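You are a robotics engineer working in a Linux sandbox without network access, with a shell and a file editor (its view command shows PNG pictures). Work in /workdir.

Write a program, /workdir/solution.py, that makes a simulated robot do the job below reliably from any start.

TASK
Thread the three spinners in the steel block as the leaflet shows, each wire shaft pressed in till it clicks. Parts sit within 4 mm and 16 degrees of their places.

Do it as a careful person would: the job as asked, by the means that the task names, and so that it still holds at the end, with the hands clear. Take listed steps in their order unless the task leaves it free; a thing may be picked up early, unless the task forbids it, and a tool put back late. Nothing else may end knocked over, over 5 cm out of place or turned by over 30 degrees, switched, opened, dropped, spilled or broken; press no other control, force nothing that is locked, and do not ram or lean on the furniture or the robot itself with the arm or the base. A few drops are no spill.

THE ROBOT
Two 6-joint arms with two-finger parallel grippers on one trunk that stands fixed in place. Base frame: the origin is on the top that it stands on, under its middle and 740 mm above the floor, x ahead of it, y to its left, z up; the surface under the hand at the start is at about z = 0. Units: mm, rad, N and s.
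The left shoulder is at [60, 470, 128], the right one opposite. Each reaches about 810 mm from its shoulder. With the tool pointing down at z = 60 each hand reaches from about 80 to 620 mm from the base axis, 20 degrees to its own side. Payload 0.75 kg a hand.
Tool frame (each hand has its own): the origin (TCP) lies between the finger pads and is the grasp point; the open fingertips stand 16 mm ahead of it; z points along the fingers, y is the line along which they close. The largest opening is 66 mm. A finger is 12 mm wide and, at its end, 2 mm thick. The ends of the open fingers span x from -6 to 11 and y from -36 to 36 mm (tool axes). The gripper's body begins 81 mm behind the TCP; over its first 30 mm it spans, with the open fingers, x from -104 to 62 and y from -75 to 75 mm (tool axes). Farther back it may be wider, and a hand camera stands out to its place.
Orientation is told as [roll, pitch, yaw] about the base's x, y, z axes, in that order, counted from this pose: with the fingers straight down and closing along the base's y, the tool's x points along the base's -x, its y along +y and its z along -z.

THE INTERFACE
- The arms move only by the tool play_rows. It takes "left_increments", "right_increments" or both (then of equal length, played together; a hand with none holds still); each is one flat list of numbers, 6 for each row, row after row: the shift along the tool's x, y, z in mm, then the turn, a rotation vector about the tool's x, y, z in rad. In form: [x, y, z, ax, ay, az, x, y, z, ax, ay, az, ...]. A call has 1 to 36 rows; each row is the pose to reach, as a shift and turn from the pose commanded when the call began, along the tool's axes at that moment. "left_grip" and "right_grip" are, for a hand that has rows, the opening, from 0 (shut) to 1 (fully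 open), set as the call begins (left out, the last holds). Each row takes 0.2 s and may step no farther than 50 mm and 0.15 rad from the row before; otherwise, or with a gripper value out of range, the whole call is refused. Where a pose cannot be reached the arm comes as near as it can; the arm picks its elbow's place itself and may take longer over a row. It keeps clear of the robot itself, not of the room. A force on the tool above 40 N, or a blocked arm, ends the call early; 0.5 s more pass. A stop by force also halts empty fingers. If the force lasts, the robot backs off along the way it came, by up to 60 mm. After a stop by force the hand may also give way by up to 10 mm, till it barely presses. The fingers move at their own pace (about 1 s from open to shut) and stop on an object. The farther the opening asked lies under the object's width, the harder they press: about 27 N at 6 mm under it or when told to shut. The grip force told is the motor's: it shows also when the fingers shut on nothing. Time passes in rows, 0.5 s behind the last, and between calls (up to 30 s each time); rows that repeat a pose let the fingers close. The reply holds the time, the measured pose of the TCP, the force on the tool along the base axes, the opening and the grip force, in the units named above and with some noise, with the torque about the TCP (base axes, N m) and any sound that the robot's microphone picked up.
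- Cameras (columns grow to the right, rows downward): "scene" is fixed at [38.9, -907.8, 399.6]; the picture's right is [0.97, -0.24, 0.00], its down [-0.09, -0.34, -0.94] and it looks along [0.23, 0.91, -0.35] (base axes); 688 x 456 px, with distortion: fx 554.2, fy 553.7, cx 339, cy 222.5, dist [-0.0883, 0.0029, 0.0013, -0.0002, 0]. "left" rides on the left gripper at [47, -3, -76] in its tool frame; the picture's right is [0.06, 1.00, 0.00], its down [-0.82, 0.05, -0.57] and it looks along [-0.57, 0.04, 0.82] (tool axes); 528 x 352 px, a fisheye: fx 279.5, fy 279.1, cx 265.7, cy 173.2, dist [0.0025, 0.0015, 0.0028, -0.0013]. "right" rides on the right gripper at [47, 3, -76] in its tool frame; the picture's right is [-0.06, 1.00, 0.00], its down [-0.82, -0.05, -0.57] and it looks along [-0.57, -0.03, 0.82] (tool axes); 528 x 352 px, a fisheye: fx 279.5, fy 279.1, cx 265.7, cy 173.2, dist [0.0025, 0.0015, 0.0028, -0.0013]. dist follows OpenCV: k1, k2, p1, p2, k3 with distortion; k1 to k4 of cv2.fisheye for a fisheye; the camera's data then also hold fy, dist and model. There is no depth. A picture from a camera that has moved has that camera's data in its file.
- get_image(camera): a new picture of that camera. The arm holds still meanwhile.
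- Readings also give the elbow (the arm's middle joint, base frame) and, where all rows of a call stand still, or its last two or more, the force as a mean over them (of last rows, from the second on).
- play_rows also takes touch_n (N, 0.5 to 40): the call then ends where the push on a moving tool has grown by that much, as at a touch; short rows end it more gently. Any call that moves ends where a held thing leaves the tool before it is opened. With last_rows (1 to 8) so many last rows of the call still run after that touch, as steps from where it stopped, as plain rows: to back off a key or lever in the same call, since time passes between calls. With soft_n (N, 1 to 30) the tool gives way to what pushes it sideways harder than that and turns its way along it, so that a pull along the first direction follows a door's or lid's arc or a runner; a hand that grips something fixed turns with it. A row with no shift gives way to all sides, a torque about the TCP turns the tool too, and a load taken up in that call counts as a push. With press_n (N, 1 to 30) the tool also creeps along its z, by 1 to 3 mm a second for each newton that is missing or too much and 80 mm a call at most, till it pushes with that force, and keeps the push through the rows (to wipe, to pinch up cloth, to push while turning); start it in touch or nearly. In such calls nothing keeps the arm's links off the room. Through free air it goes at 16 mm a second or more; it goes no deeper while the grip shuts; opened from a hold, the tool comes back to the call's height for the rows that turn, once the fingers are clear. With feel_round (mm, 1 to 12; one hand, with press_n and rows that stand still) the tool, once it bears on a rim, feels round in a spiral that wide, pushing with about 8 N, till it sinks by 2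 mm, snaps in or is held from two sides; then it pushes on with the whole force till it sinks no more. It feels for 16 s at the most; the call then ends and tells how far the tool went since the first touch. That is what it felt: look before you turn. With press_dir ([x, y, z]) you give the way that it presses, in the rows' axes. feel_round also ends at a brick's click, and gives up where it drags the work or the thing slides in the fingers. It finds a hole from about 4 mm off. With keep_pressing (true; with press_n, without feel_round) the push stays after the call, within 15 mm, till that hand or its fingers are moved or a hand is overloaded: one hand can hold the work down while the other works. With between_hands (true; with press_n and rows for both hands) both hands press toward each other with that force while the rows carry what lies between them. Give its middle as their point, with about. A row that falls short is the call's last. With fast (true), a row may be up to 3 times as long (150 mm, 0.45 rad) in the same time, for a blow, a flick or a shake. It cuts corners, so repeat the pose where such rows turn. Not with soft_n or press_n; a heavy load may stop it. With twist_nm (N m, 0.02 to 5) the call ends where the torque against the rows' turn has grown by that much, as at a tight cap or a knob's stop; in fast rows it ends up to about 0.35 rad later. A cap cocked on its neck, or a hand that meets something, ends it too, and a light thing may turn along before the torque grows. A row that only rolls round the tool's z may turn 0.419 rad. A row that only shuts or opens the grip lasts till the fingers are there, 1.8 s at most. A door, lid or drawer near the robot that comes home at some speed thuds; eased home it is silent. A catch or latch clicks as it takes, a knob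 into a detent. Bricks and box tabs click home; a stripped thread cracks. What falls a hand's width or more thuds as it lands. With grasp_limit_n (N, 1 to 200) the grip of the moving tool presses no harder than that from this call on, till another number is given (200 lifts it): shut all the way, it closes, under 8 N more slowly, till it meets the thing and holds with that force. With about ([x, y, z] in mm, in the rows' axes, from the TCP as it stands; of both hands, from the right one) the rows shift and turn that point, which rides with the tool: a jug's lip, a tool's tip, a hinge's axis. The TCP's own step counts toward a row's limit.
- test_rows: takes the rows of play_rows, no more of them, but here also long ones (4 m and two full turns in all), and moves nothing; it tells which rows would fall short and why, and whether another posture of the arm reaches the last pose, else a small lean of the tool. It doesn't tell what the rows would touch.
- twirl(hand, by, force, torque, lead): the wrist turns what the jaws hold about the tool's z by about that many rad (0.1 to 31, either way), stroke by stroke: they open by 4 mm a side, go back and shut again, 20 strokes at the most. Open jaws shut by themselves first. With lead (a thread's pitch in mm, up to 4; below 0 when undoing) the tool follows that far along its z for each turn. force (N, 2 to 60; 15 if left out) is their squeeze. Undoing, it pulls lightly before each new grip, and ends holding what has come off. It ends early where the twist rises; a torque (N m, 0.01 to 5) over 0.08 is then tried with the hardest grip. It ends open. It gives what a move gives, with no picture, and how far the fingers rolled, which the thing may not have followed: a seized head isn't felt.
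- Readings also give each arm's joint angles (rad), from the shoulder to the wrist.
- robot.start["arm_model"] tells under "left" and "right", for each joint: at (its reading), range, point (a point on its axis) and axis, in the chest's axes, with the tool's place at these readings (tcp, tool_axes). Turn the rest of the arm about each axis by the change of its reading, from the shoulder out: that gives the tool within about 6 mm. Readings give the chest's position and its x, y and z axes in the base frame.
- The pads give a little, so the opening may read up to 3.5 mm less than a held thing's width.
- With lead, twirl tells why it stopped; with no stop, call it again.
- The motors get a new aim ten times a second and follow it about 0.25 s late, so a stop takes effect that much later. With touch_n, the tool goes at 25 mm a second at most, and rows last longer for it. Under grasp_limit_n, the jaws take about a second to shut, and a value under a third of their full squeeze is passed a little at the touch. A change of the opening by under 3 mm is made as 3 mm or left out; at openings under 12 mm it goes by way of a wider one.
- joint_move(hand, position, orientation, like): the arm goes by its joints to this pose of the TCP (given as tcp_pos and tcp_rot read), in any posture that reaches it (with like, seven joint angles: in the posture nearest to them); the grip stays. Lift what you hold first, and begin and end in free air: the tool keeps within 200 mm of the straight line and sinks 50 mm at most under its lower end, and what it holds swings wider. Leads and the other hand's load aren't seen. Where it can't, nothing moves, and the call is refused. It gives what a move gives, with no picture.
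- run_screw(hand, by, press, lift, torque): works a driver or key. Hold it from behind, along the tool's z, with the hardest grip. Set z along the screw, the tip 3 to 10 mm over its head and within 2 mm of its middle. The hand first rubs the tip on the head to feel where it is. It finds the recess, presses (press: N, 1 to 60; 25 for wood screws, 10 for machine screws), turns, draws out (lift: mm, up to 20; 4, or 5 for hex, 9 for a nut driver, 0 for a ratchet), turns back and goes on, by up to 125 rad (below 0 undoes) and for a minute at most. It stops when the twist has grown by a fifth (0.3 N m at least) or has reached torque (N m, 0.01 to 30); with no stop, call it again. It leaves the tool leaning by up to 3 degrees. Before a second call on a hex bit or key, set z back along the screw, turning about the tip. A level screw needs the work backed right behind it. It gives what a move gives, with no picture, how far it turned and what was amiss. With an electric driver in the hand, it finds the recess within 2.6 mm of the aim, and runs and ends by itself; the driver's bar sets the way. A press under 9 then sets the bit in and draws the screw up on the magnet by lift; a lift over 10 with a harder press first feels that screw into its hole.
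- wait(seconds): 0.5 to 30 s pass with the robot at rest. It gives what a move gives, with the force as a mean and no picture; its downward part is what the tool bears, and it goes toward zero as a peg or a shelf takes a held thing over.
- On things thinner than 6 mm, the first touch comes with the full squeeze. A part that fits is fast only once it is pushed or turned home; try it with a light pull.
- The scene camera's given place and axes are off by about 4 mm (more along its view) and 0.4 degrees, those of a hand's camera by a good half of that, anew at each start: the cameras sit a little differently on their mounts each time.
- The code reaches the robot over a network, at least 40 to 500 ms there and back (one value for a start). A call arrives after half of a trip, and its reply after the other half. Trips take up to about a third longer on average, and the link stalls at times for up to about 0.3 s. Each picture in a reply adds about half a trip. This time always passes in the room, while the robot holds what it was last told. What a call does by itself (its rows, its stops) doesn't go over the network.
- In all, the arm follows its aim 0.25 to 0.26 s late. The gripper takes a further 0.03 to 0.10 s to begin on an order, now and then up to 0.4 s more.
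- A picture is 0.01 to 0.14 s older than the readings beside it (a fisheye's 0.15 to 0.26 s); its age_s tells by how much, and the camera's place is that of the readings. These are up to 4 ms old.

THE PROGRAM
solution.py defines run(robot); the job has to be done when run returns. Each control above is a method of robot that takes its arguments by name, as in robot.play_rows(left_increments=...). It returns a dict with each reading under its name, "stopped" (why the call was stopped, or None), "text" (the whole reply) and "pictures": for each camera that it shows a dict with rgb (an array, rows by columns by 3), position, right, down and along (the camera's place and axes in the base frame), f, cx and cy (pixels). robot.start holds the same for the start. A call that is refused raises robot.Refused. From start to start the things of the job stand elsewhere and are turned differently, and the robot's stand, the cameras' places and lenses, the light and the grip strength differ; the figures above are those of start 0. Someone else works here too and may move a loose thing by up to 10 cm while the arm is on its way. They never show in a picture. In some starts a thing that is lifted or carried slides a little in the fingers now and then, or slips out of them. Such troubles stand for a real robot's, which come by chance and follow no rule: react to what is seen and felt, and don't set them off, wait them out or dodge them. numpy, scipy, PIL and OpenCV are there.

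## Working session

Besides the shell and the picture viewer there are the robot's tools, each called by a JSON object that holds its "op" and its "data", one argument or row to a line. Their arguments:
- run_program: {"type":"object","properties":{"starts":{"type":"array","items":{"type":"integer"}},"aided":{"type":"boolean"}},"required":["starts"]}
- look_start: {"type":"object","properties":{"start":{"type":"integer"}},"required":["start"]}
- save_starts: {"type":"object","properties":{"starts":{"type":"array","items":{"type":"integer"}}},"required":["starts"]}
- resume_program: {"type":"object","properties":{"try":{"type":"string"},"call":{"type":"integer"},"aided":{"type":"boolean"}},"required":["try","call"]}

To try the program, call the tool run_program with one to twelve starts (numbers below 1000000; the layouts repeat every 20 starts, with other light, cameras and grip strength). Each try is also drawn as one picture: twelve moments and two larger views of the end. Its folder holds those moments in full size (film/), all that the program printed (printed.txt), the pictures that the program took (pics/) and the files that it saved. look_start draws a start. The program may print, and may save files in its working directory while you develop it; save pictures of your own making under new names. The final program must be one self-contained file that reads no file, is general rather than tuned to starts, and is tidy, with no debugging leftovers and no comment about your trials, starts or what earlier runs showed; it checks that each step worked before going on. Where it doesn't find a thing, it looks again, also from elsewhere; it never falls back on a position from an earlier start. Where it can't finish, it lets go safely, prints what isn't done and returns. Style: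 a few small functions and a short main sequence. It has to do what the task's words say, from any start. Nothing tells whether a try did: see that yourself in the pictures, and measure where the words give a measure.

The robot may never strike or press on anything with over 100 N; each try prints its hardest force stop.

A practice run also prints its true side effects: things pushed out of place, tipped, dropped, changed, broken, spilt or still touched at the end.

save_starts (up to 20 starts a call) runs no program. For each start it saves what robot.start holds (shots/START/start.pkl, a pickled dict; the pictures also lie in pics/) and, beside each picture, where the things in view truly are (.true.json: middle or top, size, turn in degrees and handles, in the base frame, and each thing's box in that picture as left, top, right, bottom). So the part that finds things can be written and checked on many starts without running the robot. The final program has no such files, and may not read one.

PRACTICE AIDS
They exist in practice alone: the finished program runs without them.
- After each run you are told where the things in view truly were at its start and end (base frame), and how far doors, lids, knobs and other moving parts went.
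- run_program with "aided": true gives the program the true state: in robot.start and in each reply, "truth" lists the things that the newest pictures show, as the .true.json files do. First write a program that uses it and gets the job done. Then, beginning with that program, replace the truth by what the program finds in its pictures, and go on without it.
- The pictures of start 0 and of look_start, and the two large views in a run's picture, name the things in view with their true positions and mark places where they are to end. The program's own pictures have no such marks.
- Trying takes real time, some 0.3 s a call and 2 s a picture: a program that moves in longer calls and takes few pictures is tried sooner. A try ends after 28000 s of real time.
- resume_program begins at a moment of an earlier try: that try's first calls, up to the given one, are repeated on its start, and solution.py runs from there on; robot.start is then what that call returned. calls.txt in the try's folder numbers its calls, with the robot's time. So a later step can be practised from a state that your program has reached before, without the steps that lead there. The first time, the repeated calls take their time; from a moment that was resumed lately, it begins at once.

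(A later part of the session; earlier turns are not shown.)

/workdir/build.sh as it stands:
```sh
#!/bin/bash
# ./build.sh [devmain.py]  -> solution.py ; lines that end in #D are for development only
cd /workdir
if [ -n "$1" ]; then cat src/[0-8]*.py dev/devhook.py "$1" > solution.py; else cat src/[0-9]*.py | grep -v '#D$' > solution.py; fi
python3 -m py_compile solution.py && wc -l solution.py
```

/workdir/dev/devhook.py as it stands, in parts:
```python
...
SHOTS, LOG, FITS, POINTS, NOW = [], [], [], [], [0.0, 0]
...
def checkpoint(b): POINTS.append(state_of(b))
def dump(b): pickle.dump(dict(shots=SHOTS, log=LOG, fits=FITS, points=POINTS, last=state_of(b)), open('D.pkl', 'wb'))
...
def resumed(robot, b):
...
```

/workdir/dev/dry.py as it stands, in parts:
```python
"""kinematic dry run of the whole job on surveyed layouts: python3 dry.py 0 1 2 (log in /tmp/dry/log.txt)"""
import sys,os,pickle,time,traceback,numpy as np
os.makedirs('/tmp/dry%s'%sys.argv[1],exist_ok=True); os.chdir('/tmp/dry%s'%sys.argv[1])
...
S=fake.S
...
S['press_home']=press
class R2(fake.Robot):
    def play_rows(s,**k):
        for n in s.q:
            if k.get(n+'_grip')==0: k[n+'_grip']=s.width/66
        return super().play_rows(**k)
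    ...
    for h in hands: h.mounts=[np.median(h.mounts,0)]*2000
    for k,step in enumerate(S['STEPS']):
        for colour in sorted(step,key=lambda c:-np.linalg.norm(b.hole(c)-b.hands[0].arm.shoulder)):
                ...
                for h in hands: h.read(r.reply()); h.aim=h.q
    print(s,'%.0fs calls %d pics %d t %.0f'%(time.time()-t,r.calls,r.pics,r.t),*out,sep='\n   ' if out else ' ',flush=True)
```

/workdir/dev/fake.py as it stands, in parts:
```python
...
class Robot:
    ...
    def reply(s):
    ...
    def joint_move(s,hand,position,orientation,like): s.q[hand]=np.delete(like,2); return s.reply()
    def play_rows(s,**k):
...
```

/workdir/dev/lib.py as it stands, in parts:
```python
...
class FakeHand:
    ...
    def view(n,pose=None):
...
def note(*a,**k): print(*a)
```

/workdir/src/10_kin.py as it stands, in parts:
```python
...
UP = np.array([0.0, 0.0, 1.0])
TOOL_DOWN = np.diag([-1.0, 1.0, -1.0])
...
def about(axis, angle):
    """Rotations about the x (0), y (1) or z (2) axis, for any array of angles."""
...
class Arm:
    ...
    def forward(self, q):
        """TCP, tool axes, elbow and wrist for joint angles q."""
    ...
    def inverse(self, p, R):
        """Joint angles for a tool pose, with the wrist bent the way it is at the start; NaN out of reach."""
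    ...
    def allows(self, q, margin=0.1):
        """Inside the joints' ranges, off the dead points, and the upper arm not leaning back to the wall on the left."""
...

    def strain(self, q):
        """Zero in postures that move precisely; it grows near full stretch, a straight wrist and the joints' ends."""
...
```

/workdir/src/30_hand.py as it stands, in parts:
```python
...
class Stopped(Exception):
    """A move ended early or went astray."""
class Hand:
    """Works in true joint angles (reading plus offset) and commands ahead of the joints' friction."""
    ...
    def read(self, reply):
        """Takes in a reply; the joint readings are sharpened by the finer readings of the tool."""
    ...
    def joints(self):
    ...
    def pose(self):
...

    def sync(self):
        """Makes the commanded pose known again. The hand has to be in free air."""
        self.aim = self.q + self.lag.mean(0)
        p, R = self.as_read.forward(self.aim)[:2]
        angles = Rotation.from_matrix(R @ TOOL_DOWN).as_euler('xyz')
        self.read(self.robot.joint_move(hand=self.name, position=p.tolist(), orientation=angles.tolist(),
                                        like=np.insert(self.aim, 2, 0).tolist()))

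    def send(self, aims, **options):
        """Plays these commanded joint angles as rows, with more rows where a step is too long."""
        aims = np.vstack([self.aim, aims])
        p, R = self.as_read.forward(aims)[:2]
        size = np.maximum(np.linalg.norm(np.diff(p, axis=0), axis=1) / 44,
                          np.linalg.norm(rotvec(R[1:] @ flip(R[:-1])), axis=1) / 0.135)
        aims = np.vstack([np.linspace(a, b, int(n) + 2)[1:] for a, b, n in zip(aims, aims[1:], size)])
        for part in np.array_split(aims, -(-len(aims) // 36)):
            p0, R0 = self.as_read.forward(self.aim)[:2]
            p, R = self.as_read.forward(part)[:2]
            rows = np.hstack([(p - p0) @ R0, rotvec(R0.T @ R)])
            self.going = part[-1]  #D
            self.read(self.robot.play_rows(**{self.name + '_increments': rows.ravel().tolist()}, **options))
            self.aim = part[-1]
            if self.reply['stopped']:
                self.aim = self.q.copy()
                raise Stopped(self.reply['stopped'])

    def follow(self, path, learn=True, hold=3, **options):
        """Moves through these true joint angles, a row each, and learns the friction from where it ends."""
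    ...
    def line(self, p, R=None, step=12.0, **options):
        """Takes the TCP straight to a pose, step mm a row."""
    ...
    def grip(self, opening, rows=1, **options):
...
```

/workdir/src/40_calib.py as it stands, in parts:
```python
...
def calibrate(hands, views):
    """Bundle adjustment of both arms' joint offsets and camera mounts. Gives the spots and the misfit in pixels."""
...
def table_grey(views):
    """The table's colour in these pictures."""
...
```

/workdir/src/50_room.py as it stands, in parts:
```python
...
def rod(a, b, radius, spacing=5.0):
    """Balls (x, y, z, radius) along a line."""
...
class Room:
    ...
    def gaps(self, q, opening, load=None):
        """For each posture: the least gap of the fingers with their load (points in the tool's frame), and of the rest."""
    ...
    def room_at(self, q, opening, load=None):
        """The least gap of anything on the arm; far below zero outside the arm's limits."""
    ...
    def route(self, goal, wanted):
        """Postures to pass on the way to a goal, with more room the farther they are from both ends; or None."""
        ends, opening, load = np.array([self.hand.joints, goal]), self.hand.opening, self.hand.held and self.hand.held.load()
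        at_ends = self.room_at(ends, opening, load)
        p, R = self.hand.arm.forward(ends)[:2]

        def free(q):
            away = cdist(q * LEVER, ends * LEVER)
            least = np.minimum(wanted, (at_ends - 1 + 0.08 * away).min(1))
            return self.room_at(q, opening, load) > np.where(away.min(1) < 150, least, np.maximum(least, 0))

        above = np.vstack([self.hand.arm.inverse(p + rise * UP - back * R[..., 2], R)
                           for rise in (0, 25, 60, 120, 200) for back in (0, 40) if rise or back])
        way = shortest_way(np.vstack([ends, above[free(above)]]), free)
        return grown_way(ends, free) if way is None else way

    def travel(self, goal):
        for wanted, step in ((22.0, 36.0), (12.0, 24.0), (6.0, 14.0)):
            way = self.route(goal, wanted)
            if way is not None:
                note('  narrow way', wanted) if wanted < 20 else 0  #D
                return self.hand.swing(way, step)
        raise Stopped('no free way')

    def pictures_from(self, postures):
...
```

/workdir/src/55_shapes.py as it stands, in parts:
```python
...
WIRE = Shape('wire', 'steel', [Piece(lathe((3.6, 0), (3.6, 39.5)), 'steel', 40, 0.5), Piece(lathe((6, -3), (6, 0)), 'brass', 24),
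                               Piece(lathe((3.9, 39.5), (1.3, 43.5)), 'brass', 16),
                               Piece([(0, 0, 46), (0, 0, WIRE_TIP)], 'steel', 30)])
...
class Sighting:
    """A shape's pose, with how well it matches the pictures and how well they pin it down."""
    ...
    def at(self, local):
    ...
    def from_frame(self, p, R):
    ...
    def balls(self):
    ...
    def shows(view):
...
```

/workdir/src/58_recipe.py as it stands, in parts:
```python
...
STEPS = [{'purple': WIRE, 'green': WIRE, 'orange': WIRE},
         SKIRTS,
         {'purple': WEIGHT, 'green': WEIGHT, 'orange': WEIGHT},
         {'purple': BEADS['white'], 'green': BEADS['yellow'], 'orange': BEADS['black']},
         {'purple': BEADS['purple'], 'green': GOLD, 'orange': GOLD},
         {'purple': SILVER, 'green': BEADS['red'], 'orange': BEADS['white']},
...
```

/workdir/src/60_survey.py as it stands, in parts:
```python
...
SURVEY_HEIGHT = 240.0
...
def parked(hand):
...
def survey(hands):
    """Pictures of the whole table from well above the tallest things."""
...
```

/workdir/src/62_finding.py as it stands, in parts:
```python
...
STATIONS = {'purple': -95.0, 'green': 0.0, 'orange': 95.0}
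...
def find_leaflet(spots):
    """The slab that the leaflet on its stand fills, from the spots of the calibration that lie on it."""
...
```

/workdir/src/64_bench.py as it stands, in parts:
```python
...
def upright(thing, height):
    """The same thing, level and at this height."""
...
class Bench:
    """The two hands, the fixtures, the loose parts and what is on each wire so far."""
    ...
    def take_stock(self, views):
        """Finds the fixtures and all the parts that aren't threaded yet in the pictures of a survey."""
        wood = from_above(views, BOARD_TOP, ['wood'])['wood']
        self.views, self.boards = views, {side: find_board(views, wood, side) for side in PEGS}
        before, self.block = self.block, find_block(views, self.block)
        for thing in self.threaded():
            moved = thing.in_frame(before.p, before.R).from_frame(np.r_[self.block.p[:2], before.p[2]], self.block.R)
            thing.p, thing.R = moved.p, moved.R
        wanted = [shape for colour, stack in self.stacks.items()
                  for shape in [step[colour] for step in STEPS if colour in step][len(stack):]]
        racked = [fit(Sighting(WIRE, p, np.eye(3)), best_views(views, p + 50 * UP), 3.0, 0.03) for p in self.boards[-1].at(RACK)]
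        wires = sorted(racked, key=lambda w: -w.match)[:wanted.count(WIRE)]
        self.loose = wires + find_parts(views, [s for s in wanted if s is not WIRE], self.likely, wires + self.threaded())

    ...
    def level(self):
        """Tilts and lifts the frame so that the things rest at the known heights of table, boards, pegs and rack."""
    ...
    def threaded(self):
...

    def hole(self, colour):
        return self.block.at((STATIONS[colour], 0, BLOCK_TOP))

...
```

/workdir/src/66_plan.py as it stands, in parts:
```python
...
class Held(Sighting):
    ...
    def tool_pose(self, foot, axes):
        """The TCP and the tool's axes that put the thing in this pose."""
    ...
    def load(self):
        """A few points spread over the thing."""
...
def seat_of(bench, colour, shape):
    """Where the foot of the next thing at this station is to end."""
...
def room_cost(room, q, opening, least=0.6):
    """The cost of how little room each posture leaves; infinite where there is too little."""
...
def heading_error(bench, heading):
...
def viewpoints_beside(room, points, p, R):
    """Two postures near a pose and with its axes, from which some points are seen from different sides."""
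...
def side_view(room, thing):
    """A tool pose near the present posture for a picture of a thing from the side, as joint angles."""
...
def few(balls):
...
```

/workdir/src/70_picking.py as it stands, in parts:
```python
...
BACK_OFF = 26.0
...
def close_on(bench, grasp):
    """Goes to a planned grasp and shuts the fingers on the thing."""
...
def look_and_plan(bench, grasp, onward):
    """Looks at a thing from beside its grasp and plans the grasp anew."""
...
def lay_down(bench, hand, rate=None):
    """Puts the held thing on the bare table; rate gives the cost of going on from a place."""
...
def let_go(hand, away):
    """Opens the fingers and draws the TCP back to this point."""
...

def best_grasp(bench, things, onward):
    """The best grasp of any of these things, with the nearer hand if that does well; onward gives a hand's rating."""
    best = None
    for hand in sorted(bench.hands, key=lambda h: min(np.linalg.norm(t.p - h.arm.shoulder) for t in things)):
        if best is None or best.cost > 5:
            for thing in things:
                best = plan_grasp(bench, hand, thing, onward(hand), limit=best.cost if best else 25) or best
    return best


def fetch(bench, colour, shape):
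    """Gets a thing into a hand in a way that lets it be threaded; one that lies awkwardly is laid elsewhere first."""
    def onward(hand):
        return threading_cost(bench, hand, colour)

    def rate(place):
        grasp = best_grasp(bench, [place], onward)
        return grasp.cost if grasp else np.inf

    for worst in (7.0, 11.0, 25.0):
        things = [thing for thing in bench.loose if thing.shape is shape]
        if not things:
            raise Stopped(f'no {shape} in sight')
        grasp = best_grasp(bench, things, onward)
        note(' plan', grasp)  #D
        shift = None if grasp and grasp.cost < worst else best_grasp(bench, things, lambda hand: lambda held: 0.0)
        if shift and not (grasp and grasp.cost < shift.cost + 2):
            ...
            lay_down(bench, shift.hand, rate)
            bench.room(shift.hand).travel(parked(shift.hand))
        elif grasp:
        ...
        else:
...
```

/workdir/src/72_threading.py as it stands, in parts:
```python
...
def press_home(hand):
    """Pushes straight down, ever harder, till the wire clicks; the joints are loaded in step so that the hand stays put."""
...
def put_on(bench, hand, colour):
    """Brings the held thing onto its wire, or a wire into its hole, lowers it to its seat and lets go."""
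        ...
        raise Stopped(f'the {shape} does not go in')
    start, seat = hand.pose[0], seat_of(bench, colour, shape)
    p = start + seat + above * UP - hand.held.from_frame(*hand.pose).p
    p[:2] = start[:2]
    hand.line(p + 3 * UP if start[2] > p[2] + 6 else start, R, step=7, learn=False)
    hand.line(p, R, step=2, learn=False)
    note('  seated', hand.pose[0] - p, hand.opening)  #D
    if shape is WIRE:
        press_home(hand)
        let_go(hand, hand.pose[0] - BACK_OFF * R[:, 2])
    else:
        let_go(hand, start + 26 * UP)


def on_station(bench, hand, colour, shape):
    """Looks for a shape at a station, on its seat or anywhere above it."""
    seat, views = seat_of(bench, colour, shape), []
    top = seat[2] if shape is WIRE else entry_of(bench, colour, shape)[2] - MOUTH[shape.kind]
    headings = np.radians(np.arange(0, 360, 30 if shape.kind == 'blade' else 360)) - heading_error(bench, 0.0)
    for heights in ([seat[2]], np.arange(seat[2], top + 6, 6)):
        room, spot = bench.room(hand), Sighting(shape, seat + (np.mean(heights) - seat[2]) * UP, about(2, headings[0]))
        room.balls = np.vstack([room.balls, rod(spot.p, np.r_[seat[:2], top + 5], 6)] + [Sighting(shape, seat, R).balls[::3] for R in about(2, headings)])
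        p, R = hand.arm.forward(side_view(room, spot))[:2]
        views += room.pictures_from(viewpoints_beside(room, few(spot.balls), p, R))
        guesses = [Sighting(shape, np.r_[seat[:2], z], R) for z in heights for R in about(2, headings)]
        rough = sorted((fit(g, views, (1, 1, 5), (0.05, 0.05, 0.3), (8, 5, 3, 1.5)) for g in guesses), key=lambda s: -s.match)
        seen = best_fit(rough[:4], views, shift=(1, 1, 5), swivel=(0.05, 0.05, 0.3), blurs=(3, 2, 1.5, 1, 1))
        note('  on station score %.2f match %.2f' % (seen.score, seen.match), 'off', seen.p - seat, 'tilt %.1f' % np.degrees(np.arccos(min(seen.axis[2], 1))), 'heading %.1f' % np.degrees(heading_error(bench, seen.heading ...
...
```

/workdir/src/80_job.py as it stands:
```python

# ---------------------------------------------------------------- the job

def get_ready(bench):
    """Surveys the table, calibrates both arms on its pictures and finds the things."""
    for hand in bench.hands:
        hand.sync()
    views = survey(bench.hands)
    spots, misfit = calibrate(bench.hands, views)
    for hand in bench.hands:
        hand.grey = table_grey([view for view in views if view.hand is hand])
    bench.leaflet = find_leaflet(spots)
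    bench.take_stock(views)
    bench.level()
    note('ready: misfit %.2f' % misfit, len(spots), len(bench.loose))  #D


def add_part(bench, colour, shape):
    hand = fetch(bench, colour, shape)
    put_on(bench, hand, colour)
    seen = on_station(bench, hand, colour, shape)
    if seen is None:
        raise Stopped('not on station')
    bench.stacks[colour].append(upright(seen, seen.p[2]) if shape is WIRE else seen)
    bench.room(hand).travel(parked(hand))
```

```bash
cd /workdir && python3 - <<'EOF'
import re
s=open('src/72_threading.py').read()
old=s[s.index("    start, seat = hand.pose[0], seat_of(bench, colour, shape)\n"):s.index("def on_station(")]
new='''    start, seat = hand.pose[0], seat_of(bench, colour, shape)
    p = np.r_[start[:2], start[2] + seat[2] + above - hand.held.from_frame(*hand.pose).p[2]]
    try:
        hand.line(p + 3 * UP if start[2] > p[2] + 6 else start, R, step=7, learn=False)
        hand.line(p, R, step=2, learn=False)
        note('  seated', hand.pose[0] - p, hand.opening)  #D
        if shape is WIRE:
            press_home(hand)
    finally:
        let_go(hand, hand.pose[0] - BACK_OFF * R[:, 2] if shape is WIRE else start + 26 * UP)


'''
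s=s.replace(old,new)
s=s.replace('''def on_station(bench, hand, colour, shape):
    """Looks for a shape at a station, on its seat or anywhere above it."""
    seat, views = seat_of(bench, colour, shape), []
''','''def on_station(bench, hand, colour, shape, seat):
    """Looks for a shape at a station, on this seat or anywhere above it."""
    views = []
''')
s+='''

# ---------------------------------------------------------------- turning the blades

HEADING_TOLERANCE = np.radians(5.0)


def best_arc(bench, room, thing, held):
    """The postures that turn a held blade about its wire toward its heading, as far as there is room, and what is left."""
    error, arcs = heading_error(bench, thing.heading), []
    for angle in (-error, np.sign(error) * 2 * np.pi - error):
        turns = np.linspace(0, angle, int(abs(angle) / 0.06) + 2)
        q = room.hand.arm.inverse(*held.tool_pose(thing.p, about(2, turns) @ thing.R))
        free = (room_cost(room, q, held.site.width + 8, -1.0) + room.hand.arm.strain(q) < 9) | (turns == 0)
        free[1:] &= abs(np.diff(q, axis=0)).max(1) < 0.3
        count = free.cumprod().sum()
        arcs.append((q[:count], abs(angle - turns[count - 1]) + 0.05 * abs(angle)))
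    return min(arcs, key=lambda arc: arc[1])


def turn_blade(bench, colour, thing):
    """Grips a threaded blade, turns it toward the heading that the leaflet shows, lets go and looks at it."""
    def onward(hand):
        room = bench.room(hand, but=thing)
        return lambda held: 5 * best_arc(bench, room, thing, held)[1]

    grasp = best_grasp(bench, [thing], onward)
    note(' turn', grasp, 'by %.0f' % -np.degrees(heading_error(bench, thing.heading)))  #D
    if grasp is None:
        raise Stopped(f'no way to grasp the {thing.shape}')
    hand = grasp.hand
    grasp = look_and_plan(bench, grasp, onward(hand))
    hand.held = close_on(bench, grasp)
    try:
        hand.follow(best_arc(bench, bench.room(hand, but=thing), thing, hand.held)[0], learn=False)
        thing.R = hand.held.from_frame(*hand.pose).R
        note('  turned to %.0f' % np.degrees(heading_error(bench, thing.heading)))  #D
    finally:
        let_go(hand, hand.pose[0] - BACK_OFF * hand.pose[1][:, 2])
    sight_blade(bench, hand, colour, thing)


def sight_blade(bench, hand, colour, thing):
    seen = on_station(bench, hand, colour, thing.shape, bench.stacks[colour][0].at((0, 0, thing.p[2] - bench.stacks[colour][0].p[2])))
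    if seen is None:
        raise Stopped(f'the {thing.shape} is not on the {colour} wire')
    thing.p, thing.R = seen.p, seen.R
    park(bench, hand)
'''
open('src/72_threading.py','w').write(s)

s=open('src/70_picking.py').read()
s=s.replace("bench.room(shift.hand).travel(parked(shift.hand))","park(bench, shift.hand)")
s=s.replace('''def best_grasp(bench''','''def park(bench, hand):
    bench.room(hand).travel(parked(hand))


def best_grasp(bench''',1)
s=s.replace('''        things = [thing for thing in bench.loose if thing.shape is shape]
''','''        things = [thing for thing in bench.loose if thing.shape is shape]
        things = [thing for thing in things if np.linalg.norm((thing.p - bench.hole(colour))[:2]) < 5] or things
''')
open('src/70_picking.py','w').write(s)

open('src/80_job.py','w').write('''

# ---------------------------------------------------------------- the job

ATTEMPTS = 5


def get_ready(bench):
    """Surveys the table, calibrates both arms on its pictures and finds the things."""
    for hand in bench.hands:
        hand.sync()
    views = survey(bench.hands)
    spots, misfit = calibrate(bench.hands, views)
    for hand in bench.hands:
        hand.grey = table_grey([view for view in views if view.hand is hand])
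    bench.leaflet = find_leaflet(spots)
    bench.take_stock(views)
    bench.level()
    note('ready: misfit %.2f' % misfit, len(spots), len(bench.loose))  #D


def get_clear(bench, hand):
    """Lifts a hand from wherever it has stopped, lays down what it still holds and parks it."""
    if hand.held is None or hand.opening < 0.3 * hand.held.site.width:
        hand.held = None
        hand.grip(max(hand.opening + 4, 16), 4)
    p, R = hand.pose
    path = hand.arm.inverse(p + np.arange(0, max(SURVEY_HEIGHT - p[2], 1), 10)[:, None] * UP, R)
    path = path[hand.arm.allows(path, -0.02).cumprod() > 0]
    if len(path) > 1:
        hand.follow(path, learn=False)
    hand.sync()
    if hand.held:
        lay_down(bench, hand)
    park(bench, hand)


def start_afresh(bench):
    """Frees both hands and finds everything anew."""
    for hand in sorted(bench.hands, key=lambda h: h.pose[0][2]):
        get_clear(bench, hand)
    bench.take_stock(survey(bench.hands))


def with_retries(bench, action):
    """Does an action; after a mishap the table is surveyed again and the action is told so."""
    for attempt in range(ATTEMPTS):
        try:
            if attempt:
                start_afresh(bench)
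            return action(attempt > 0)
        except Stopped as why:
            print('Trouble:', why)
            note('!!!!!', why, [f.name for f in traceback.extract_tb(why.__traceback__)[1:]])  #D
    raise Stopped(f'given up after {ATTEMPTS} attempts')


def nearer_hand(bench, colour):
    return min(bench.hands, key=lambda hand: np.linalg.norm(bench.hole(colour) - hand.arm.shoulder))


def is_seated(bench, hand, colour, shape):
    """Looks whether a thing has come to its seat and books it there; one that is short of it counts as loose."""
    seat = seat_of(bench, colour, shape)
    seen = on_station(bench, hand, colour, shape, seat)
    seated = seen and seen.p[2] < seat[2] + 3.5 and (shape is not WIRE or any(h.clicked for h in bench.hands))
    if seen:
        (bench.stacks[colour] if seated else bench.loose).append(upright(seen, seen.p[2]) if shape is WIRE else seen)
    park(bench, hand)
    return seated


def add_part(bench, colour, shape):
    """Threads one thing, or presses one wire in."""
    def attempt(again):
        if len(bench.stacks[colour]) > count:
            return
        if again and is_seated(bench, nearer_hand(bench, colour), colour, shape):
            return bench.take_stock(bench.views)
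        hand = fetch(bench, colour, shape)
        put_on(bench, hand, colour)
        if not is_seated(bench, hand, colour, shape):
            raise Stopped(f'the {shape} has not come to its seat')

    count = len(bench.stacks[colour])
    for hand in bench.hands:
        hand.clicked = False
    with_retries(bench, attempt)


def align_blades(bench, colour, look_first=False):
    """Turns the blade on this wire, if there is one, till it points as the leaflet shows."""
    def attempt(again):
        if again or look_first:
            sight_blade(bench, nearer_hand(bench, colour), colour, thing)
        for _ in range(6):
            if abs(heading_error(bench, thing.heading)) < HEADING_TOLERANCE * (2 if look_first else 1):
                return
            turn_blade(bench, colour, thing)
        raise Stopped(f'the {thing.shape} does not turn')

    for thing in bench.stacks[colour]:
        if thing.shape.kind == 'blade':
            with_retries(bench, attempt)


def thread_spinners(bench):
    for step in STEPS:
        for colour in sorted(step, key=lambda c: -np.linalg.norm(bench.hole(c) - bench.hands[0].arm.shoulder)):
            add_part(bench, colour, step[colour])
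            if step[colour].kind == 'blade':
                align_blades(bench, colour)
    for colour in STATIONS:
        align_blades(bench, colour, look_first=True)


def give_up(bench, why):
    """Tells what is missing and gets the hands empty and out of the way."""
    print(f'Not finished: {why}.')
    for colour in STATIONS:
        print(f'Missing at the {colour} label:', ', '.join(map(str, bench.missing(colour))) or 'no part')
    for hand in bench.hands:
        try:
            if bench.block:
                get_clear(bench, hand)
        except Stopped as trouble:
            print(f'The {hand.name} hand stays where it is: {trouble}.')


def run(robot):
    bench = Bench((Hand(robot, 'left'), Hand(robot, 'right')))
    try:
        get_ready(bench)
        thread_spinners(bench)
        print('The three spinners are threaded.')
    except Stopped as why:
        give_up(bench, why)
''')
s=open('src/64_bench.py').read()
s=s.replace('''        wanted = [shape for colour, stack in self.stacks.items()
                  for shape in [step[colour] for step in STEPS if colour in step][len(stack):]]
''','''        wanted = [shape for colour in STATIONS for shape in self.missing(colour)]
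''')
s=s.replace('''    def hole(self''','''    def missing(self, colour):
        return [step[colour] for step in STEPS if colour in step][len(self.stacks[colour]):]

    def hole(self''')
open('src/64_bench.py','w').write(s)
s=open('src/30_hand.py').read()
s=s.replace('''    def sync(self):''','''    def call(self, control, **arguments):
        try:
            self.read(control(**arguments))
        except self.robot.Refused as why:
            raise Stopped(f'refused: {why}') from why

    def sync(self):''')
s=s.replace('''        self.aim = self.q + self.lag.mean(0)
        p, R = self.as_read.forward(self.aim)[:2]
        angles = Rotation.from_matrix(R @ TOOL_DOWN).as_euler('xyz')
        self.read(self.robot.joint_move(hand=self.name, position=p.tolist(), orientation=angles.tolist(),
                                        like=np.insert(self.aim, 2, 0).tolist()))
''','''        aim = self.q + self.lag.mean(0)
        p, R = self.as_read.forward(aim)[:2]
        angles = Rotation.from_matrix(R @ TOOL_DOWN).as_euler('xyz')
        self.call(self.robot.joint_move, hand=self.name, position=p.tolist(), orientation=angles.tolist(),
                  like=np.insert(aim, 2, 0).tolist())
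        self.aim = aim
''')
s=s.replace("self.read(self.robot.play_rows(**{self.name + '_increments': rows.ravel().tolist()}, **options))","self.call(self.robot.play_rows, **{self.name + '_increments': rows.ravel().tolist()}, **options)")
open('src/30_hand.py','w').write(s)
open('dev/m9.py','w').write('''
_get_ready, _add_part, _align, _run, BENCH, TURNS = get_ready, add_part, align_blades, run, [], {}
def get_ready(bench):
    BENCH.append(bench)
    if not resumed(bench.hands[0].robot, bench): _get_ready(bench)
def add_part(bench, colour, shape):
    TURNS[colour] = TURNS.get(colour, 0) + 1
    if len(bench.stacks[colour]) < TURNS[colour]:
        checkpoint(bench); note('=====', colour, shape, 'cpu %.0f calls %d' % (time.process_time(), NOW[1])); _add_part(bench, colour, shape)
def align_blades(bench, colour, **k):
    checkpoint(bench); note('===== align', colour, k); _align(bench, colour, **k)
def run(robot):
    try: _run(robot)
    except Exception: note(traceback.format_exc()); print(traceback.format_exc()[-600:])
    finally: dump(BENCH[0])
''')
EOF
cat dev/fake.py; sed -n 1,200p dev/lib.py
```

```text
"""kinematic dry run: python3 fake.py [run call]"""
import sys,pickle,numpy as np,os
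from scipy.spatial.transform import Rotation
S={}; exec(compile(open('/workdir/solution.py').read(),'solution.py','exec'),S)
turn=S['turn']; forward=lambda q,s:S['Arm'](s).forward(q); inverse=lambda p,R,s,b:S['Arm'](s).inverse(p,R)
class Robot:
    Refused=ValueError
    def __init__(s,q=None,t=0):
        s.q=q or {'left':np.array([0.906,0.295,1.204,0.003,1.651,0.902]),'right':np.array([1.047,0.216,1.319,-0.002,1.618,1.045])}; s.op={'left':66,'right':66}; s.t=t; s.calls=0; s.pics=0
        s.start=s.reply(); s.start['pictures']={n:s.pic(n) for n in s.q}
    def side(s,n): return 1 if n=='right' else -1
    def reply(s):
        r={'t':s.t,'stopped':None,'text':'','pictures':{}}; s.calls+=1
        for n,q in s.q.items():
            p,R=forward(q,s.side(n))[:2]; r.update({n+'_tcp_pos':p,n+'_tcp_rot':Rotation.from_matrix(R@S['TOOL_DOWN']).as_euler('xyz'),n+'_joint angles':np.insert(q,2,0),n+'_opening':s.op[n],n+'_force':[0,0,0],n+'_moment':[0,0,0],n+'_gripper_force':0})
        return r
    def pic(s,n):
        p,R=forward(s.q[n],s.side(n))[:2]; C=R@turn([-0.48,-0.48,1.5])
        return dict(rgb=np.zeros((352,528,3),np.uint8),position=p+R@[47,0,-76],right=C[:,0],down=C[:,1],along=C[:,2],f=279.5,fy=279.1,cx=265.7,cy=173.2,dist=[0.0025,0.0015,0.0028,-0.0013])
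    def get_image(s,camera): s.pics+=1; return {'pictures':{camera:s.pic(camera)}}
    def wait(s,seconds): s.t+=seconds; return s.reply()
    def joint_move(s,hand,position,orientation,like): s.q[hand]=np.delete(like,2); return s.reply()
    def play_rows(s,**k):
        for n in s.q:
            if n+'_increments' in k:
                p,R=forward(s.q[n],s.side(n))[:2]; rows=np.reshape(k[n+'_increments'],(-1,6)); s.t+=0.5+0.2*len(rows); assert len(rows)<=36
                for r in rows:
                    c=[inverse(p+R@r[:3],R@turn(r[3:]),s.side(n),b) for b in (1,-1)]; c=[s.q[n]+S['wrap'](x-s.q[n]) for x in c]; s.q[n]=min(c,key=lambda x:abs(x-s.q[n]).sum())
                    assert np.isfinite(s.q[n]).all()
                if n+'_grip' in k: s.op[n]=66*k[n+'_grip']
        return s.reply()
if __name__=='__main__':
    os.chdir('/tmp'); q=None; t=0
    if len(sys.argv)>1:
        t=float(sys.argv[2]); D=pickle.load(open(f'/workdir/runs/{sys.argv[1]}/D.pkl','rb')); q={n:[l for l in D['log'] if l['side']==sd and l['t']<=t+0.05][-1]['aim'] for n,sd in (('left',-1),('right',1))}
    r=Robot(q,t); S['run'](r); print('calls',r.calls,'pics',r.pics,'t',r.t)
import sys,glob,pickle,json,time
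for f in sorted(glob.glob('/workdir/src/[0-8]*.py')): exec(compile(open(f).read(),f,'exec'),globals())
np.set_printoptions(precision=2,suppress=True,linewidth=220,sign=' ')
sys.path.insert(0,'/workdir/dev')
from mont import mont
def virt(v,X,mm,px=300,up=UP,img=None):
    """virtual pinhole crop centred on X, mm wide at X"""
    d=np.linalg.norm(X-v.p); z=(X-v.p)/d; x=np.cross(z,up)
    if np.linalg.norm(x)<0.15: x=v.R[:,0]-z*(v.R[:,0]@z)
    x=unit(x); y=np.cross(z,x)
    g=(np.arange(px)-(px-1)/2)*mm/px; G=X+g[None,:,None]*x+g[:,None,None]*y
    u=v.pixels(G).astype(np.float32)
    im=cv2.remap(v.rgb if img is None else img,u[...,0],u[...,1],cv2.INTER_CUBIC)[...,::-1].copy()
    def pr(P):
        r=np.asarray(P,float)-v.p; r=r*(d/(r@z))[...,None]+v.p-X
        return np.stack([r@x,r@y],-1)*px/mm+(px-1)/2
    return im,pr
def ortho(v,centre,mm,res,z,yaw=0):
    g=(np.arange(int(mm/res))-(int(mm/res)-1)/2)*res; R=about(2,yaw)
    G=np.r_[centre[:2],z]-g[:,None,None]*R[:,0]-g[None,:,None]*R[:,1]
    u=v.pixels(G).astype(np.float32); return cv2.remap(v.rgb,u[...,0],u[...,1],cv2.INTER_CUBIC)[...,::-1].copy()
class FakeHand:
    def __init__(s,side,pic): s.side=side; s.arm=Arm(side); s.as_read=Arm(side); s.lens=Lens(pic); s.errors=np.zeros(12); s.mounts=[]; s.name='right' if side>0 else 'left'
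    def mount(s):
        m=np.mean(s.mounts,0); R=turn(m[3:]); return m[:3]+R@s.errors[6:9],R@turn(s.errors[9:])
def load_old(run,errors=None):
    P=pickle.load(open(run+'/D.pkl','rb'))[0]; H={}; V=[]
    for p in P:
        s=1 if p['side']=='right' else -1
        h=H.setdefault(s,FakeHand(s,p['pic'])); h.q=p['q0']; h.opening=p['opening']
        h.mounts.append(np.r_[p['R'].T@(p['pic']['position']-p['p']),rotvec(p['R'].T@camera_axes(p['pic']))])
        v=View(h,p['pic']); v.tag=p['tag']; v.truth=p['truth']; V.append(v)
    if errors is not None:
        H[-1].errors,H[1].errors=np.array(errors[0]),np.array(errors[1])
    for v in V: v.locate()
    return V,H
PIC0=dict(f=279.5,fy=279.1,cx=265.7,cy=173.2,dist=[0.0025,0.0015,0.0028,-0.0013])
def load(run,relocate=True):
    D=pickle.load(open(f'/workdir/runs/{run}/D.pkl','rb')); H={}; V=[]
    for s in D['errors']: H[s]=FakeHand(s,PIC0); H[s].errors=D['errors'][s]; H[s].mounts=D['mounts'][s]; H[s].arm.__dict__.update(D.get('arms',{}).get(s,{}))
    for d in D['shots']:
        v=View.__new__(View); v.__dict__.update(d); v.hand=H[d['side']]; v.lens=v.hand.lens; v.even=v.clear=None
        if relocate: v.locate()
        V.append(v)
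    for s in H:
        H[s].grey=D['grey'][s] if 'grey' in D else table_grey([v for v in V if v.hand.side==s and v.tag=='survey']) if V[0].tag=='survey' else np.array({-1:[111.,107,101],1:[122.,120,115]}[s])
    return V,H,D
def draw(v,fs,X=None,mm=80,px=260,label=None):
    if not isinstance(fs,(list,tuple)): fs=[fs]
    im,pr=virt(v,fs[0].middle if X is None else X,mm,px,img=v.balanced())
    for f in fs:
        sp,nr,w=outline(f.shape,((v.p-f.p)@f.R)[None])
        for u,ww in zip(pr(f.at(sp[0])),w[0]):
            if ww>0 and abs(u).max()<5000: cv2.circle(im,(int(u[0]*16),int(u[1]*16)),12,(255,255,0),-1,cv2.LINE_AA,4)
    if label: cv2.putText(im,label,(2,11),0,0.4,(0,255,255),1)
    return im
def seeing(V,X,n=8,margin=3):
    c=[v for v in V if np.isinf(v.to_fingers(unit(X-v.p)[None],margin))[0] and (abs(v.pixels(X)-[264,176])<[250,162]).all()]
    return sorted(c,key=lambda v:np.linalg.norm(v.p-X))[:n]
def vray(v,X,mm,px,uv,up=UP):
    X=np.asarray(X,float); d=np.linalg.norm(X-v.p); z=(X-v.p)/d; x=np.cross(z,up)
    if np.linalg.norm(x)<0.15: x=v.R[:,0]-z*(v.R[:,0]@z)
    x=unit(x); y=np.cross(z,x); g=(np.array(uv,float)-(px-1)/2)*mm/px
    return unit(X+g[0]*x+g[1]*y-v.p)
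def tri(L):
    o=np.array([v.p for v,r in L]); r=np.array([r for v,r in L]); X=crossing(o,r)
    return X,np.linalg.norm(np.cross(X-o,r),axis=1)
def offline_bench(s,redo=False):
    V,H,D=load('026_start%d'%s); hands=(H[-1],H[1]); b=Bench(hands); b.leaflet=find_leaflet(D['spots'])
    fn='/workdir/dev/bench%d.pkl'%s
    if redo or not os.path.exists(fn):
        b.take_stock(V); pickle.dump(([(x.p,x.R) for x in (b.boards[-1],b.boards[1],b.block)],[(str(x.shape),x.p,x.R) for x in b.loose]),open(fn,'wb'))
    F,L=pickle.load(open(fn,'rb')); b.views=V; b.boards={-1:Sighting(BOARD,*F[0]),1:Sighting(BOARD,*F[1])}; b.block=Sighting(BLOCK,*F[2]); b.loose=[Sighting(SHAPES[n],p,R) for n,p,R in L]
    b.level()
    for h in hands: h.joints=parked(h); h.opening=66
    return b,D
import os
SHAPES={str(x):x for st in STEPS for x in st.values()}
def load2(run):
    D=pickle.load(open(f'/workdir/runs/{run}/D.pkl','rb')); files=[f for f in sorted(glob.glob(f'/workdir/runs/{run}/pics/*.png'),key=lambda f:int(os.path.basename(f).split('_')[0])) if not os.path.basename(f).startswith('000_')]
    files=files[len(files)-len(D['shots']):]; H={}
    for s,d in D['last']['hands'].items():
        h=H[s]=FakeHand(s,PIC0); h.errors,h.mounts,h.grey=d['errors'],d['mounts'],d['grey']; h.lens.__dict__.update(d['lens']); h.arm.__dict__.update(d['arm'])
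    def view(n,pose=None):
        d=D['shots'][n]; v=View.__new__(View); v.__dict__.update(d); v.hand=H[d['side']]; v.lens=v.hand.lens; v.even=v.clear=None; v.rgb=cv2.imread(files[n])[...,::-1]; v.number=n; v.locate(); v.uncovered()
        if pose: v.p,v.R,v.tool_p,v.tool_R=pose
        return v
    def fitted(k):
        f=D['fits'][k]; kind,colour=f['shape'].split()
        shape=Shape('hole',colour,marks(colour,STATIONS[colour])) if kind=='hole' else Shape('tip',colour,[Piece(f['points'],'steel',30)]) if kind=='tip' else SHAPES[colour+' '+kind]
        s=Sighting(shape,f['p'],f['R']); s.score=f['score']; return s,[view(v[0],v[1:]) for v in f['views']]
    D['view'],D['fitted'],D['H']=view,fitted,H
    return D
def bench_of(D,S=None,t=None):
    S=S or D['last']; H=D['H']; b=Bench((H[-1],H[1])); SH=dict(SHAPES); SH.update({str(BOARD):BOARD,str(BLOCK):BLOCK}); g=lambda x:Sighting(SH.get(x[0],BLOCK),x[1],x[2])
    b.stacks={c:[g(x) for x in s] for c,s in S['stacks'].items()}; b.loose=[g(x) for x in S['loose']]; b.boards={s:g(x) for s,x in S['boards'].items()}; b.block=g(S['block']); b.leaflet=Slab(**S['leaflet'])
    for s,h in H.items():
        l=[l for l in D['log'] if l['side']==s and l['t']<=(t or S['t'])+.01][-1]; h.joints=l['q']+h.errors[:6]; h.opening=l['op']; h.held=None; h.pose=h.arm.forward(h.joints)[:2]
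    return b
def note(*a,**k): print(*a)
```

```bash
cd /workdir && python3 - <<'EOF'
s=open('dev/dry.py').read()
a=s.index("    for k,step in enumerate(S['STEPS']):"); b=s.index("    print(s,'%.0fs calls")
s=s[:a]+'''    def retries(b,action):
        try: action(False)
        except S['Stopped'] as e:
            tb=traceback.extract_tb(e.__traceback__); out.append('%s: %s %s'%(CUR[0],e,[f.name for f in tb[2:]])); S['note'](traceback.format_exc())
            colour,sh,k=CUR[1:]
            if len(b.stacks[colour])<=k:
                if not any(h.held for h in hands) and sum(x.shape is sh for x in b.loose+b.threaded())==sum(x is sh for st_ in S['STEPS'] for x in st_.values()): b.loose.remove([x for x in b.loose if x.shape is sh][0])
                b.stacks[colour].append(S['Sighting'](sh,S['seat_of'](b,colour,sh),S['about'](2,-S['heading_error'](b,0.))))
            for h in hands: h.held=None; r.q[h.name]=S['parked'](h)-h.errors[:6]
            for h in hands: h.read(r.reply()); h.aim=h.q
    S['with_retries']=retries; S['TURNS'].clear()
    S['thread_spinners'](b)
'''+s[b:]
s=s.replace("class R2(","""CUR=[None]*4; _a=S['add_part']; TRUE={}
def add_part(b,c,sh): CUR[:]='%s@%s'%(sh,c),c,sh,len(b.stacks[c]); TRUE.pop(c,0) if sh.kind=='blade' else 0; _a(b,c,sh)
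S['add_part']=add_part
_l=S['let_go']; LAST=[None]
def let_go(h,away): LAST[0]=h.held.from_frame(*h.pose); _l(h,away)
S['let_go']=let_go
_o=S['on_station']
def on_station(b,h,c,sh,seat):
    s=_o(b,h,c,sh,seat)
    if sh.kind=='blade' and LAST[0].shape is sh: s.R=S['about'](2,LAST[0].heading)
    LAST[0]=S['Sighting'](S['WIRE'],s.p,s.R)
    return s
S['on_station']=on_station
class R2(""")
open('dev/dry.py','w').write(s)
EOF
./build.sh dev/m9.py && cd dev && (timeout 560 python3 dry.py 0 1 3 > /tmp/d0.txt 2>&1 & timeout 560 python3 dry.py 9 10 5 > /tmp/d1.txt 2>&1; wait; cat /tmp/d0.txt /tmp/d1.txt)
```

```text
1977 solution.py
0
   397s calls 538 pics 161 t 1246
   brass weight@purple: no free way ['put_on', 'take_aim', 'pictures_from', 'travel']
   gold blade@orange: no free way ['turn_blade', 'sight_blade', 'on_station', 'on_station', 'pictures_from', 'travel']
   gold blade@green: no free way ['turn_blade', 'sight_blade', 'on_station', 'on_station', 'pictures_from', 'travel']
   silver blade@purple: no free way ['turn_blade', 'sight_blade', 'on_station', 'on_station', 'pictures_from', 'travel']
9
   280s calls 550 pics 164 t 1279
   gold blade@green: no free way ['turn_blade', 'sight_blade', 'on_station', 'on_station', 'pictures_from', 'travel']
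   gold blade@orange: no free way ['turn_blade', 'sight_blade', 'on_station', 'on_station', 'pictures_from', 'travel']
   silver blade@purple: out of reach ['turn_blade', 'let_go', 'let_go', 'line']
10
   213s calls 575 pics 170 t 1353
   gold blade@orange: no place to lay the gold blade down ['fetch', 'lay_down']
```

```bash
cd /workdir && grep -n -A14 "purple brass weight" /tmp/dry0/log.txt | cut -c1-220 | head -24; grep -E "turn|align|descent" /tmp/dry0/log.txt /tmp/dry9/log.txt | grep -v -E "sharpen|held|loose|File|return|descent" | cut -c1-200 | head -50; python3 -c "
import numpy; numpy.show_config()" | grep -i -E "openblas|threads" | head -3
```

```text
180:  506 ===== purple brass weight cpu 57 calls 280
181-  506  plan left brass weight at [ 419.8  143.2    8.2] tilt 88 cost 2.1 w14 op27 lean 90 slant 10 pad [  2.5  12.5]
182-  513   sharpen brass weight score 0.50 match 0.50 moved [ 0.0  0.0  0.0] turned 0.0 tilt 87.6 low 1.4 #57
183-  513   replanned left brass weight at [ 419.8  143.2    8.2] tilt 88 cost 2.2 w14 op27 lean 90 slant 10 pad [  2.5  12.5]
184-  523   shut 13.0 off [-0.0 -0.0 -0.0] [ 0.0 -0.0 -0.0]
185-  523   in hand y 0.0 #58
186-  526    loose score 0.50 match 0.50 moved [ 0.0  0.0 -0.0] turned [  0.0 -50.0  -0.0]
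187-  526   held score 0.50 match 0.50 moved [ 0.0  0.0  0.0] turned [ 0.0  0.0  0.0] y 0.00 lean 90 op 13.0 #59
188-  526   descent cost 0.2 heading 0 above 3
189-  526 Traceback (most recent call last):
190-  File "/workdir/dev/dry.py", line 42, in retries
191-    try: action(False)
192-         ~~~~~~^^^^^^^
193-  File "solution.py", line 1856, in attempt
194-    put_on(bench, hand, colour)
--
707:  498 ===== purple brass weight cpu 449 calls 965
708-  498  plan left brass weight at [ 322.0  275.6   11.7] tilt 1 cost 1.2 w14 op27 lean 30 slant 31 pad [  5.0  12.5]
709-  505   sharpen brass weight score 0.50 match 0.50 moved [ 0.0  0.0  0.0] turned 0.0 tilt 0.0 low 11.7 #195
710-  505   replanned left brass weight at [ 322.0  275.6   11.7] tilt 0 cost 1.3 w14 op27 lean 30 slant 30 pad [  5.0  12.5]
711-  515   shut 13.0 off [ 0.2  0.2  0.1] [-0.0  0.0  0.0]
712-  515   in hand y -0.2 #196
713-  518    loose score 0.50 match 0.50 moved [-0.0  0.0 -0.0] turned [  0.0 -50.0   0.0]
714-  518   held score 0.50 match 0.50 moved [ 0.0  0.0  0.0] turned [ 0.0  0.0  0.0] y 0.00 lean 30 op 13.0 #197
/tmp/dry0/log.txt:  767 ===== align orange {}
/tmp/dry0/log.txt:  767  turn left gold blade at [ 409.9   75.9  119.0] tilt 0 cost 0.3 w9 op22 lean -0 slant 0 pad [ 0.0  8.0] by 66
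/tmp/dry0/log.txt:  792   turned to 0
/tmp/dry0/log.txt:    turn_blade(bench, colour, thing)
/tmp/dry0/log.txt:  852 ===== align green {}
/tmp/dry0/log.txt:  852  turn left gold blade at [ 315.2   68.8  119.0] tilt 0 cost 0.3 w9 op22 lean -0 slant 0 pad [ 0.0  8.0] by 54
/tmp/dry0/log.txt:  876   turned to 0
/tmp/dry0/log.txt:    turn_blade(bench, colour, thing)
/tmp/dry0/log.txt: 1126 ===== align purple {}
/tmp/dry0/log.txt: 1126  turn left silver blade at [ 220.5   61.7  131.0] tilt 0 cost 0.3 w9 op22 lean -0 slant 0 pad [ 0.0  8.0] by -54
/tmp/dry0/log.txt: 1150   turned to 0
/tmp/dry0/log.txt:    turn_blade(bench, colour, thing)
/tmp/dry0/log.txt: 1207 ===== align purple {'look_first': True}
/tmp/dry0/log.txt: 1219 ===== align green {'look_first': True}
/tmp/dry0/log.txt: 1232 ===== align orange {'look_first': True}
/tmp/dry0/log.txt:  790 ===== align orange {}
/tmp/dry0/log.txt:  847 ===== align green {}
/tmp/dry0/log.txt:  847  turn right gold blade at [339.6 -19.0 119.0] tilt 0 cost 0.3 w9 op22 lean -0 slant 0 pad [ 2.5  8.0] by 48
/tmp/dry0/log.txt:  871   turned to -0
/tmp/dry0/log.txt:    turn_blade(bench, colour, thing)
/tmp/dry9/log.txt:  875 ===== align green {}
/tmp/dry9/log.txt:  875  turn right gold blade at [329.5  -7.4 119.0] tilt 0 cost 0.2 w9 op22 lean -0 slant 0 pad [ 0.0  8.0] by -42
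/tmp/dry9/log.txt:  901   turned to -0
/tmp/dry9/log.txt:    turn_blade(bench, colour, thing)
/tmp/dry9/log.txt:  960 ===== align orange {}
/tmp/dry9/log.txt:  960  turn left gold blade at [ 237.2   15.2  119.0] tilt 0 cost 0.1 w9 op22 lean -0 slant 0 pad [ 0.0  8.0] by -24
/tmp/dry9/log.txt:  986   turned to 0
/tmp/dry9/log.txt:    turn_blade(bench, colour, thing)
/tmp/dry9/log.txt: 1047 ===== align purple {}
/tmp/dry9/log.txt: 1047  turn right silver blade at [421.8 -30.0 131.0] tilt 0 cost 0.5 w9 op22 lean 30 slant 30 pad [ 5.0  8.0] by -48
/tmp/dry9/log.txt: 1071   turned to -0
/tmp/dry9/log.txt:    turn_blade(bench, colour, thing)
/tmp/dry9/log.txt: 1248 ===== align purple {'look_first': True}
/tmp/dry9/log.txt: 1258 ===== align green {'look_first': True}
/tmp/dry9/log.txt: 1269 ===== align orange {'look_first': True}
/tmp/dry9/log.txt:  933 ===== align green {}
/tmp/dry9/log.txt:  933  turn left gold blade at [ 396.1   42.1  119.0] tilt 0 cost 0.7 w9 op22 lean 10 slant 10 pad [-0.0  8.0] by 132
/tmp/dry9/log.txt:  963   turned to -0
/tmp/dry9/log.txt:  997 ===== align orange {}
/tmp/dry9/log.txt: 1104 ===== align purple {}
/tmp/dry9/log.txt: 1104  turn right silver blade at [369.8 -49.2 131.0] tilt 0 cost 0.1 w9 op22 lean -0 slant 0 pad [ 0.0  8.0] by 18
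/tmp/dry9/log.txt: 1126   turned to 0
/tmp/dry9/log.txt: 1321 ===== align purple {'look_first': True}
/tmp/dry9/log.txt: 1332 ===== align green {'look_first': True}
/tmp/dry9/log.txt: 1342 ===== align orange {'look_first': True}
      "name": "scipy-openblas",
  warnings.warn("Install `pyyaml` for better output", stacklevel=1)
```

```bash
cd /workdir && python3 - <<'EOF'
s=open('src/72_threading.py').read()
old=s[s.index("        room, spot = bench.room(hand), Sighting(shape, seat + (np.mean"):s.index("        guesses = [Sighting(shape, np.r_[seat[:2], z], R)")]
new='''        room, spot = bench.room(hand), Sighting(shape, seat + (np.mean(heights) - seat[2]) * UP, about(2, headings[0]))
        room.balls = np.vstack([room.balls, rod(spot.p, np.r_[seat[:2], top + 5], 6)] + [Sighting(shape, seat, R).balls[::3] for R in about(2, headings)])
        p, R = hand.arm.forward(side_view(room, spot))[:2]
        for q in viewpoints_beside(room, few(spot.balls), p, R):
            clear = room.room_at(hand.joints[None], hand.opening)[0] > 2
            views += (room if clear else bench.room(hand)).pictures_from([q])
'''
s=s.replace(old,new)
old=s[s.index("        turns = np.linspace(0, angle, int(abs(angle) / 0.06) + 2)"):s.index("    return min(arcs")]
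new='''        turns = np.linspace(0, angle, int(abs(angle) / 0.09) + 2)
        p, R = held.tool_pose(thing.p, about(2, turns) @ thing.R)
        q, back = arm.inverse(p, R), arm.inverse(p - BACK_OFF * R[..., 2], R)
        free = arm.allows(q, 0.06) & arm.allows(back, 0.06) & (abs(np.diff(q, axis=0, prepend=q[:1])).max(1) < 0.4)
        count = free.cumprod().sum()
        cost = arm.strain(q[:count]) + np.maximum(*(room_cost(room, at[:count], held.site.width + 8, -1.0) for at in (q, back)))
        count = max((cost < 9).cumprod().sum(), 1)
        arcs.append((q[:count], abs(angle - turns[count - 1]) + 0.05 * abs(angle)))
        if count == len(turns):
            break
'''
s=s.replace(old,new).replace("    error, arcs = heading_error(bench, thing.heading), []","    arm, error, arcs = room.hand.arm, heading_error(bench, thing.heading), []")
open('src/72_threading.py','w').write(s)
s=open('src/50_room.py').read()
s=s.replace("        raise Stopped('no free way')","        note('  no way', self.hand.joints * 57.3, goal * 57.3, self.gaps(np.array([self.hand.joints, goal]), self.hand.opening, self.hand.held and self.hand.held.load()), self.hand.pose[0], self.hand.arm.forward(goal)[0])  #D\n        raise Stopped('no free way')")
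open('src/50_room.py','w').write(s)
s=open('dev/dry.py').read()
s=s.replace("import sys,os,pickle","import os; os.environ['OPENBLAS_NUM_THREADS']='1'\nimport sys,os,pickle")
open('dev/dry.py','w').write(s)
EOF
./build.sh dev/m9.py && cd dev && (timeout 400 python3 dry.py 0 > /tmp/d0.txt 2>&1 & timeout 400 python3 dry.py 9 > /tmp/d1.txt 2>&1; wait; cat /tmp/d0.txt /tmp/d1.txt; grep "no way" /tmp/dry0/log.txt /tmp/dry9/log.txt)
```

```text
1984 solution.py
0
   116s calls 538 pics 161 t 1243
   brass weight@purple: no free way ['put_on', 'take_aim', 'pictures_from', 'travel']
   gold blade@orange: no free way ['turn_blade', 'sight_blade', 'on_station', 'on_station', 'pictures_from', 'travel']
   gold blade@green: no free way ['turn_blade', 'sight_blade', 'on_station', 'on_station', 'pictures_from', 'travel']
   silver blade@purple: no free way ['turn_blade', 'sight_blade', 'on_station', 'on_station', 'pictures_from', 'travel']
9
   89s calls 552 pics 166 t 1289
   gold blade@green: no free way ['turn_blade', 'sight_blade', 'on_station', 'on_station', 'pictures_from', 'travel']
   gold blade@orange: no free way ['turn_blade', 'sight_blade', 'on_station', 'on_station', 'pictures_from', 'travel']
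/tmp/dry0/log.txt:  526   no way [ 39.1  35.9  70.4   9.4  79.0 -44.7] [  85.8   18.1  122.5 -114.7   70.7  145.0] (array([ 13.0,   5.5]), array([ 11.2,  15.5])) [ 423.4  133.1   52.9] [ 262.9   40.4  159.0]
/tmp/dry0/log.txt:  794   no way [ 48.2  37.4  46.3   0.2  96.5  31.6] [ 27.0  42.5  51.3  50.1  90.0 -94.6] (array([  3.2,  26.1]), array([ 25.8,  29.2])) [ 409.9   76.2  160.8] [ 468.5   89.0  159.1]
/tmp/dry0/log.txt:  877   no way [ 57.3  24.0  68.8   0.3  87.4  40.7] [  33.4   18.2   92.3   52.6   74.7 -103.8] (array([  3.4,  14.5]), array([ 26.0,  26.7])) [ 315.3   68.9  161.0] [ 342.6   99.9  159.1]
/tmp/dry0/log.txt: 1150   no way [ 68.3  16.0  78.6   0.3  85.5  51.6] [ 53.9  -7.3 111.4  32.5  56.9 -64.5] (array([  3.5,  20.5]), array([ 38.2,  52.0])) [ 220.7   61.7  173.2] [ 212.5  106.9  193.8]
/tmp/dry9/log.txt:  904   no way [ 59.4  40.8  40.8   0.6  98.9 -85.8] [ 44.2   8.2 104.3  54.6  42.9 -79.0] (array([  3.5,  18.2]), array([ 26.0,  52.0])) [329.4  -7.3 161.0] [328.2 -53.1 174.1]
/tmp/dry9/log.txt:  988   no way [  68.2   26.9   64.5    0.7   88.8 -146.6] [  46.0   16.5   95.5   52.9   75.8 -106.4] (array([  3.3,  12.8]), array([ 26.0,  45.9])) [ 237.0   15.1  161.0] [ 240.5   58.5  159.1]
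```

```bash
cd /workdir && python3 - <<'EOF'
s=open('src/72_threading.py').read()
s=s.replace("hand.opening)[0] > 2\n","hand.opening)[0] > 10\n")
open('src/72_threading.py','w').write(s)
s=open('src/50_room.py').read()
s=s.replace('''        above = np.vstack([self.hand.arm.inverse(p + rise * UP - back * R[..., 2], R)
                           for rise in (0, 25, 60, 120, 200) for back in (0, 40) if rise or back])
''','''        raised = [np.r_[waist, 0.0, 1.35, end[3:]] for waist in (*ends[:, 0], 0.8) for end in ends]
        above = np.vstack(raised + [self.hand.arm.inverse(p + rise * UP - back * R[..., 2], R)
                                    for rise in (0, 25, 60, 120, 200) for back in (0, 40) if rise or back])
''')
open('src/50_room.py','w').write(s)
EOF
./build.sh dev/m9.py && cd dev && (timeout 560 python3 dry.py 0 1 2 3 > /tmp/d0.txt 2>&1 & timeout 560 python3 dry.py 9 4 5 6 > /tmp/d1.txt 2>&1; wait; cat /tmp/d0.txt /tmp/d1.txt; grep "no way" /tmp/dry0/log.txt /tmp/dry9/log.txt)
```

```text
1985 solution.py
0
   105s calls 541 pics 167 t 1286
   brass weight@purple: no free way ['put_on', 'take_aim', 'pictures_from', 'travel']
1 58s calls 521 pics 162 t 1202
2 70s calls 538 pics 166 t 1281
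3 77s calls 554 pics 169 t 1314
9 72s calls 554 pics 170 t 1321
4 58s calls 524 pics 162 t 1267
5 89s calls 572 pics 173 t 1378
6 75s calls 541 pics 165 t 1303
/tmp/dry0/log.txt:  527   no way [ 39.1  35.9  70.4   9.4  79.0 -44.7] [  85.8   18.1  122.5 -114.7   70.7  145.0] (array([ 13.0,   5.5]), array([ 11.2,  15.5])) [ 423.4  133.1   52.9] [ 262.9   40.4  159.0]
```

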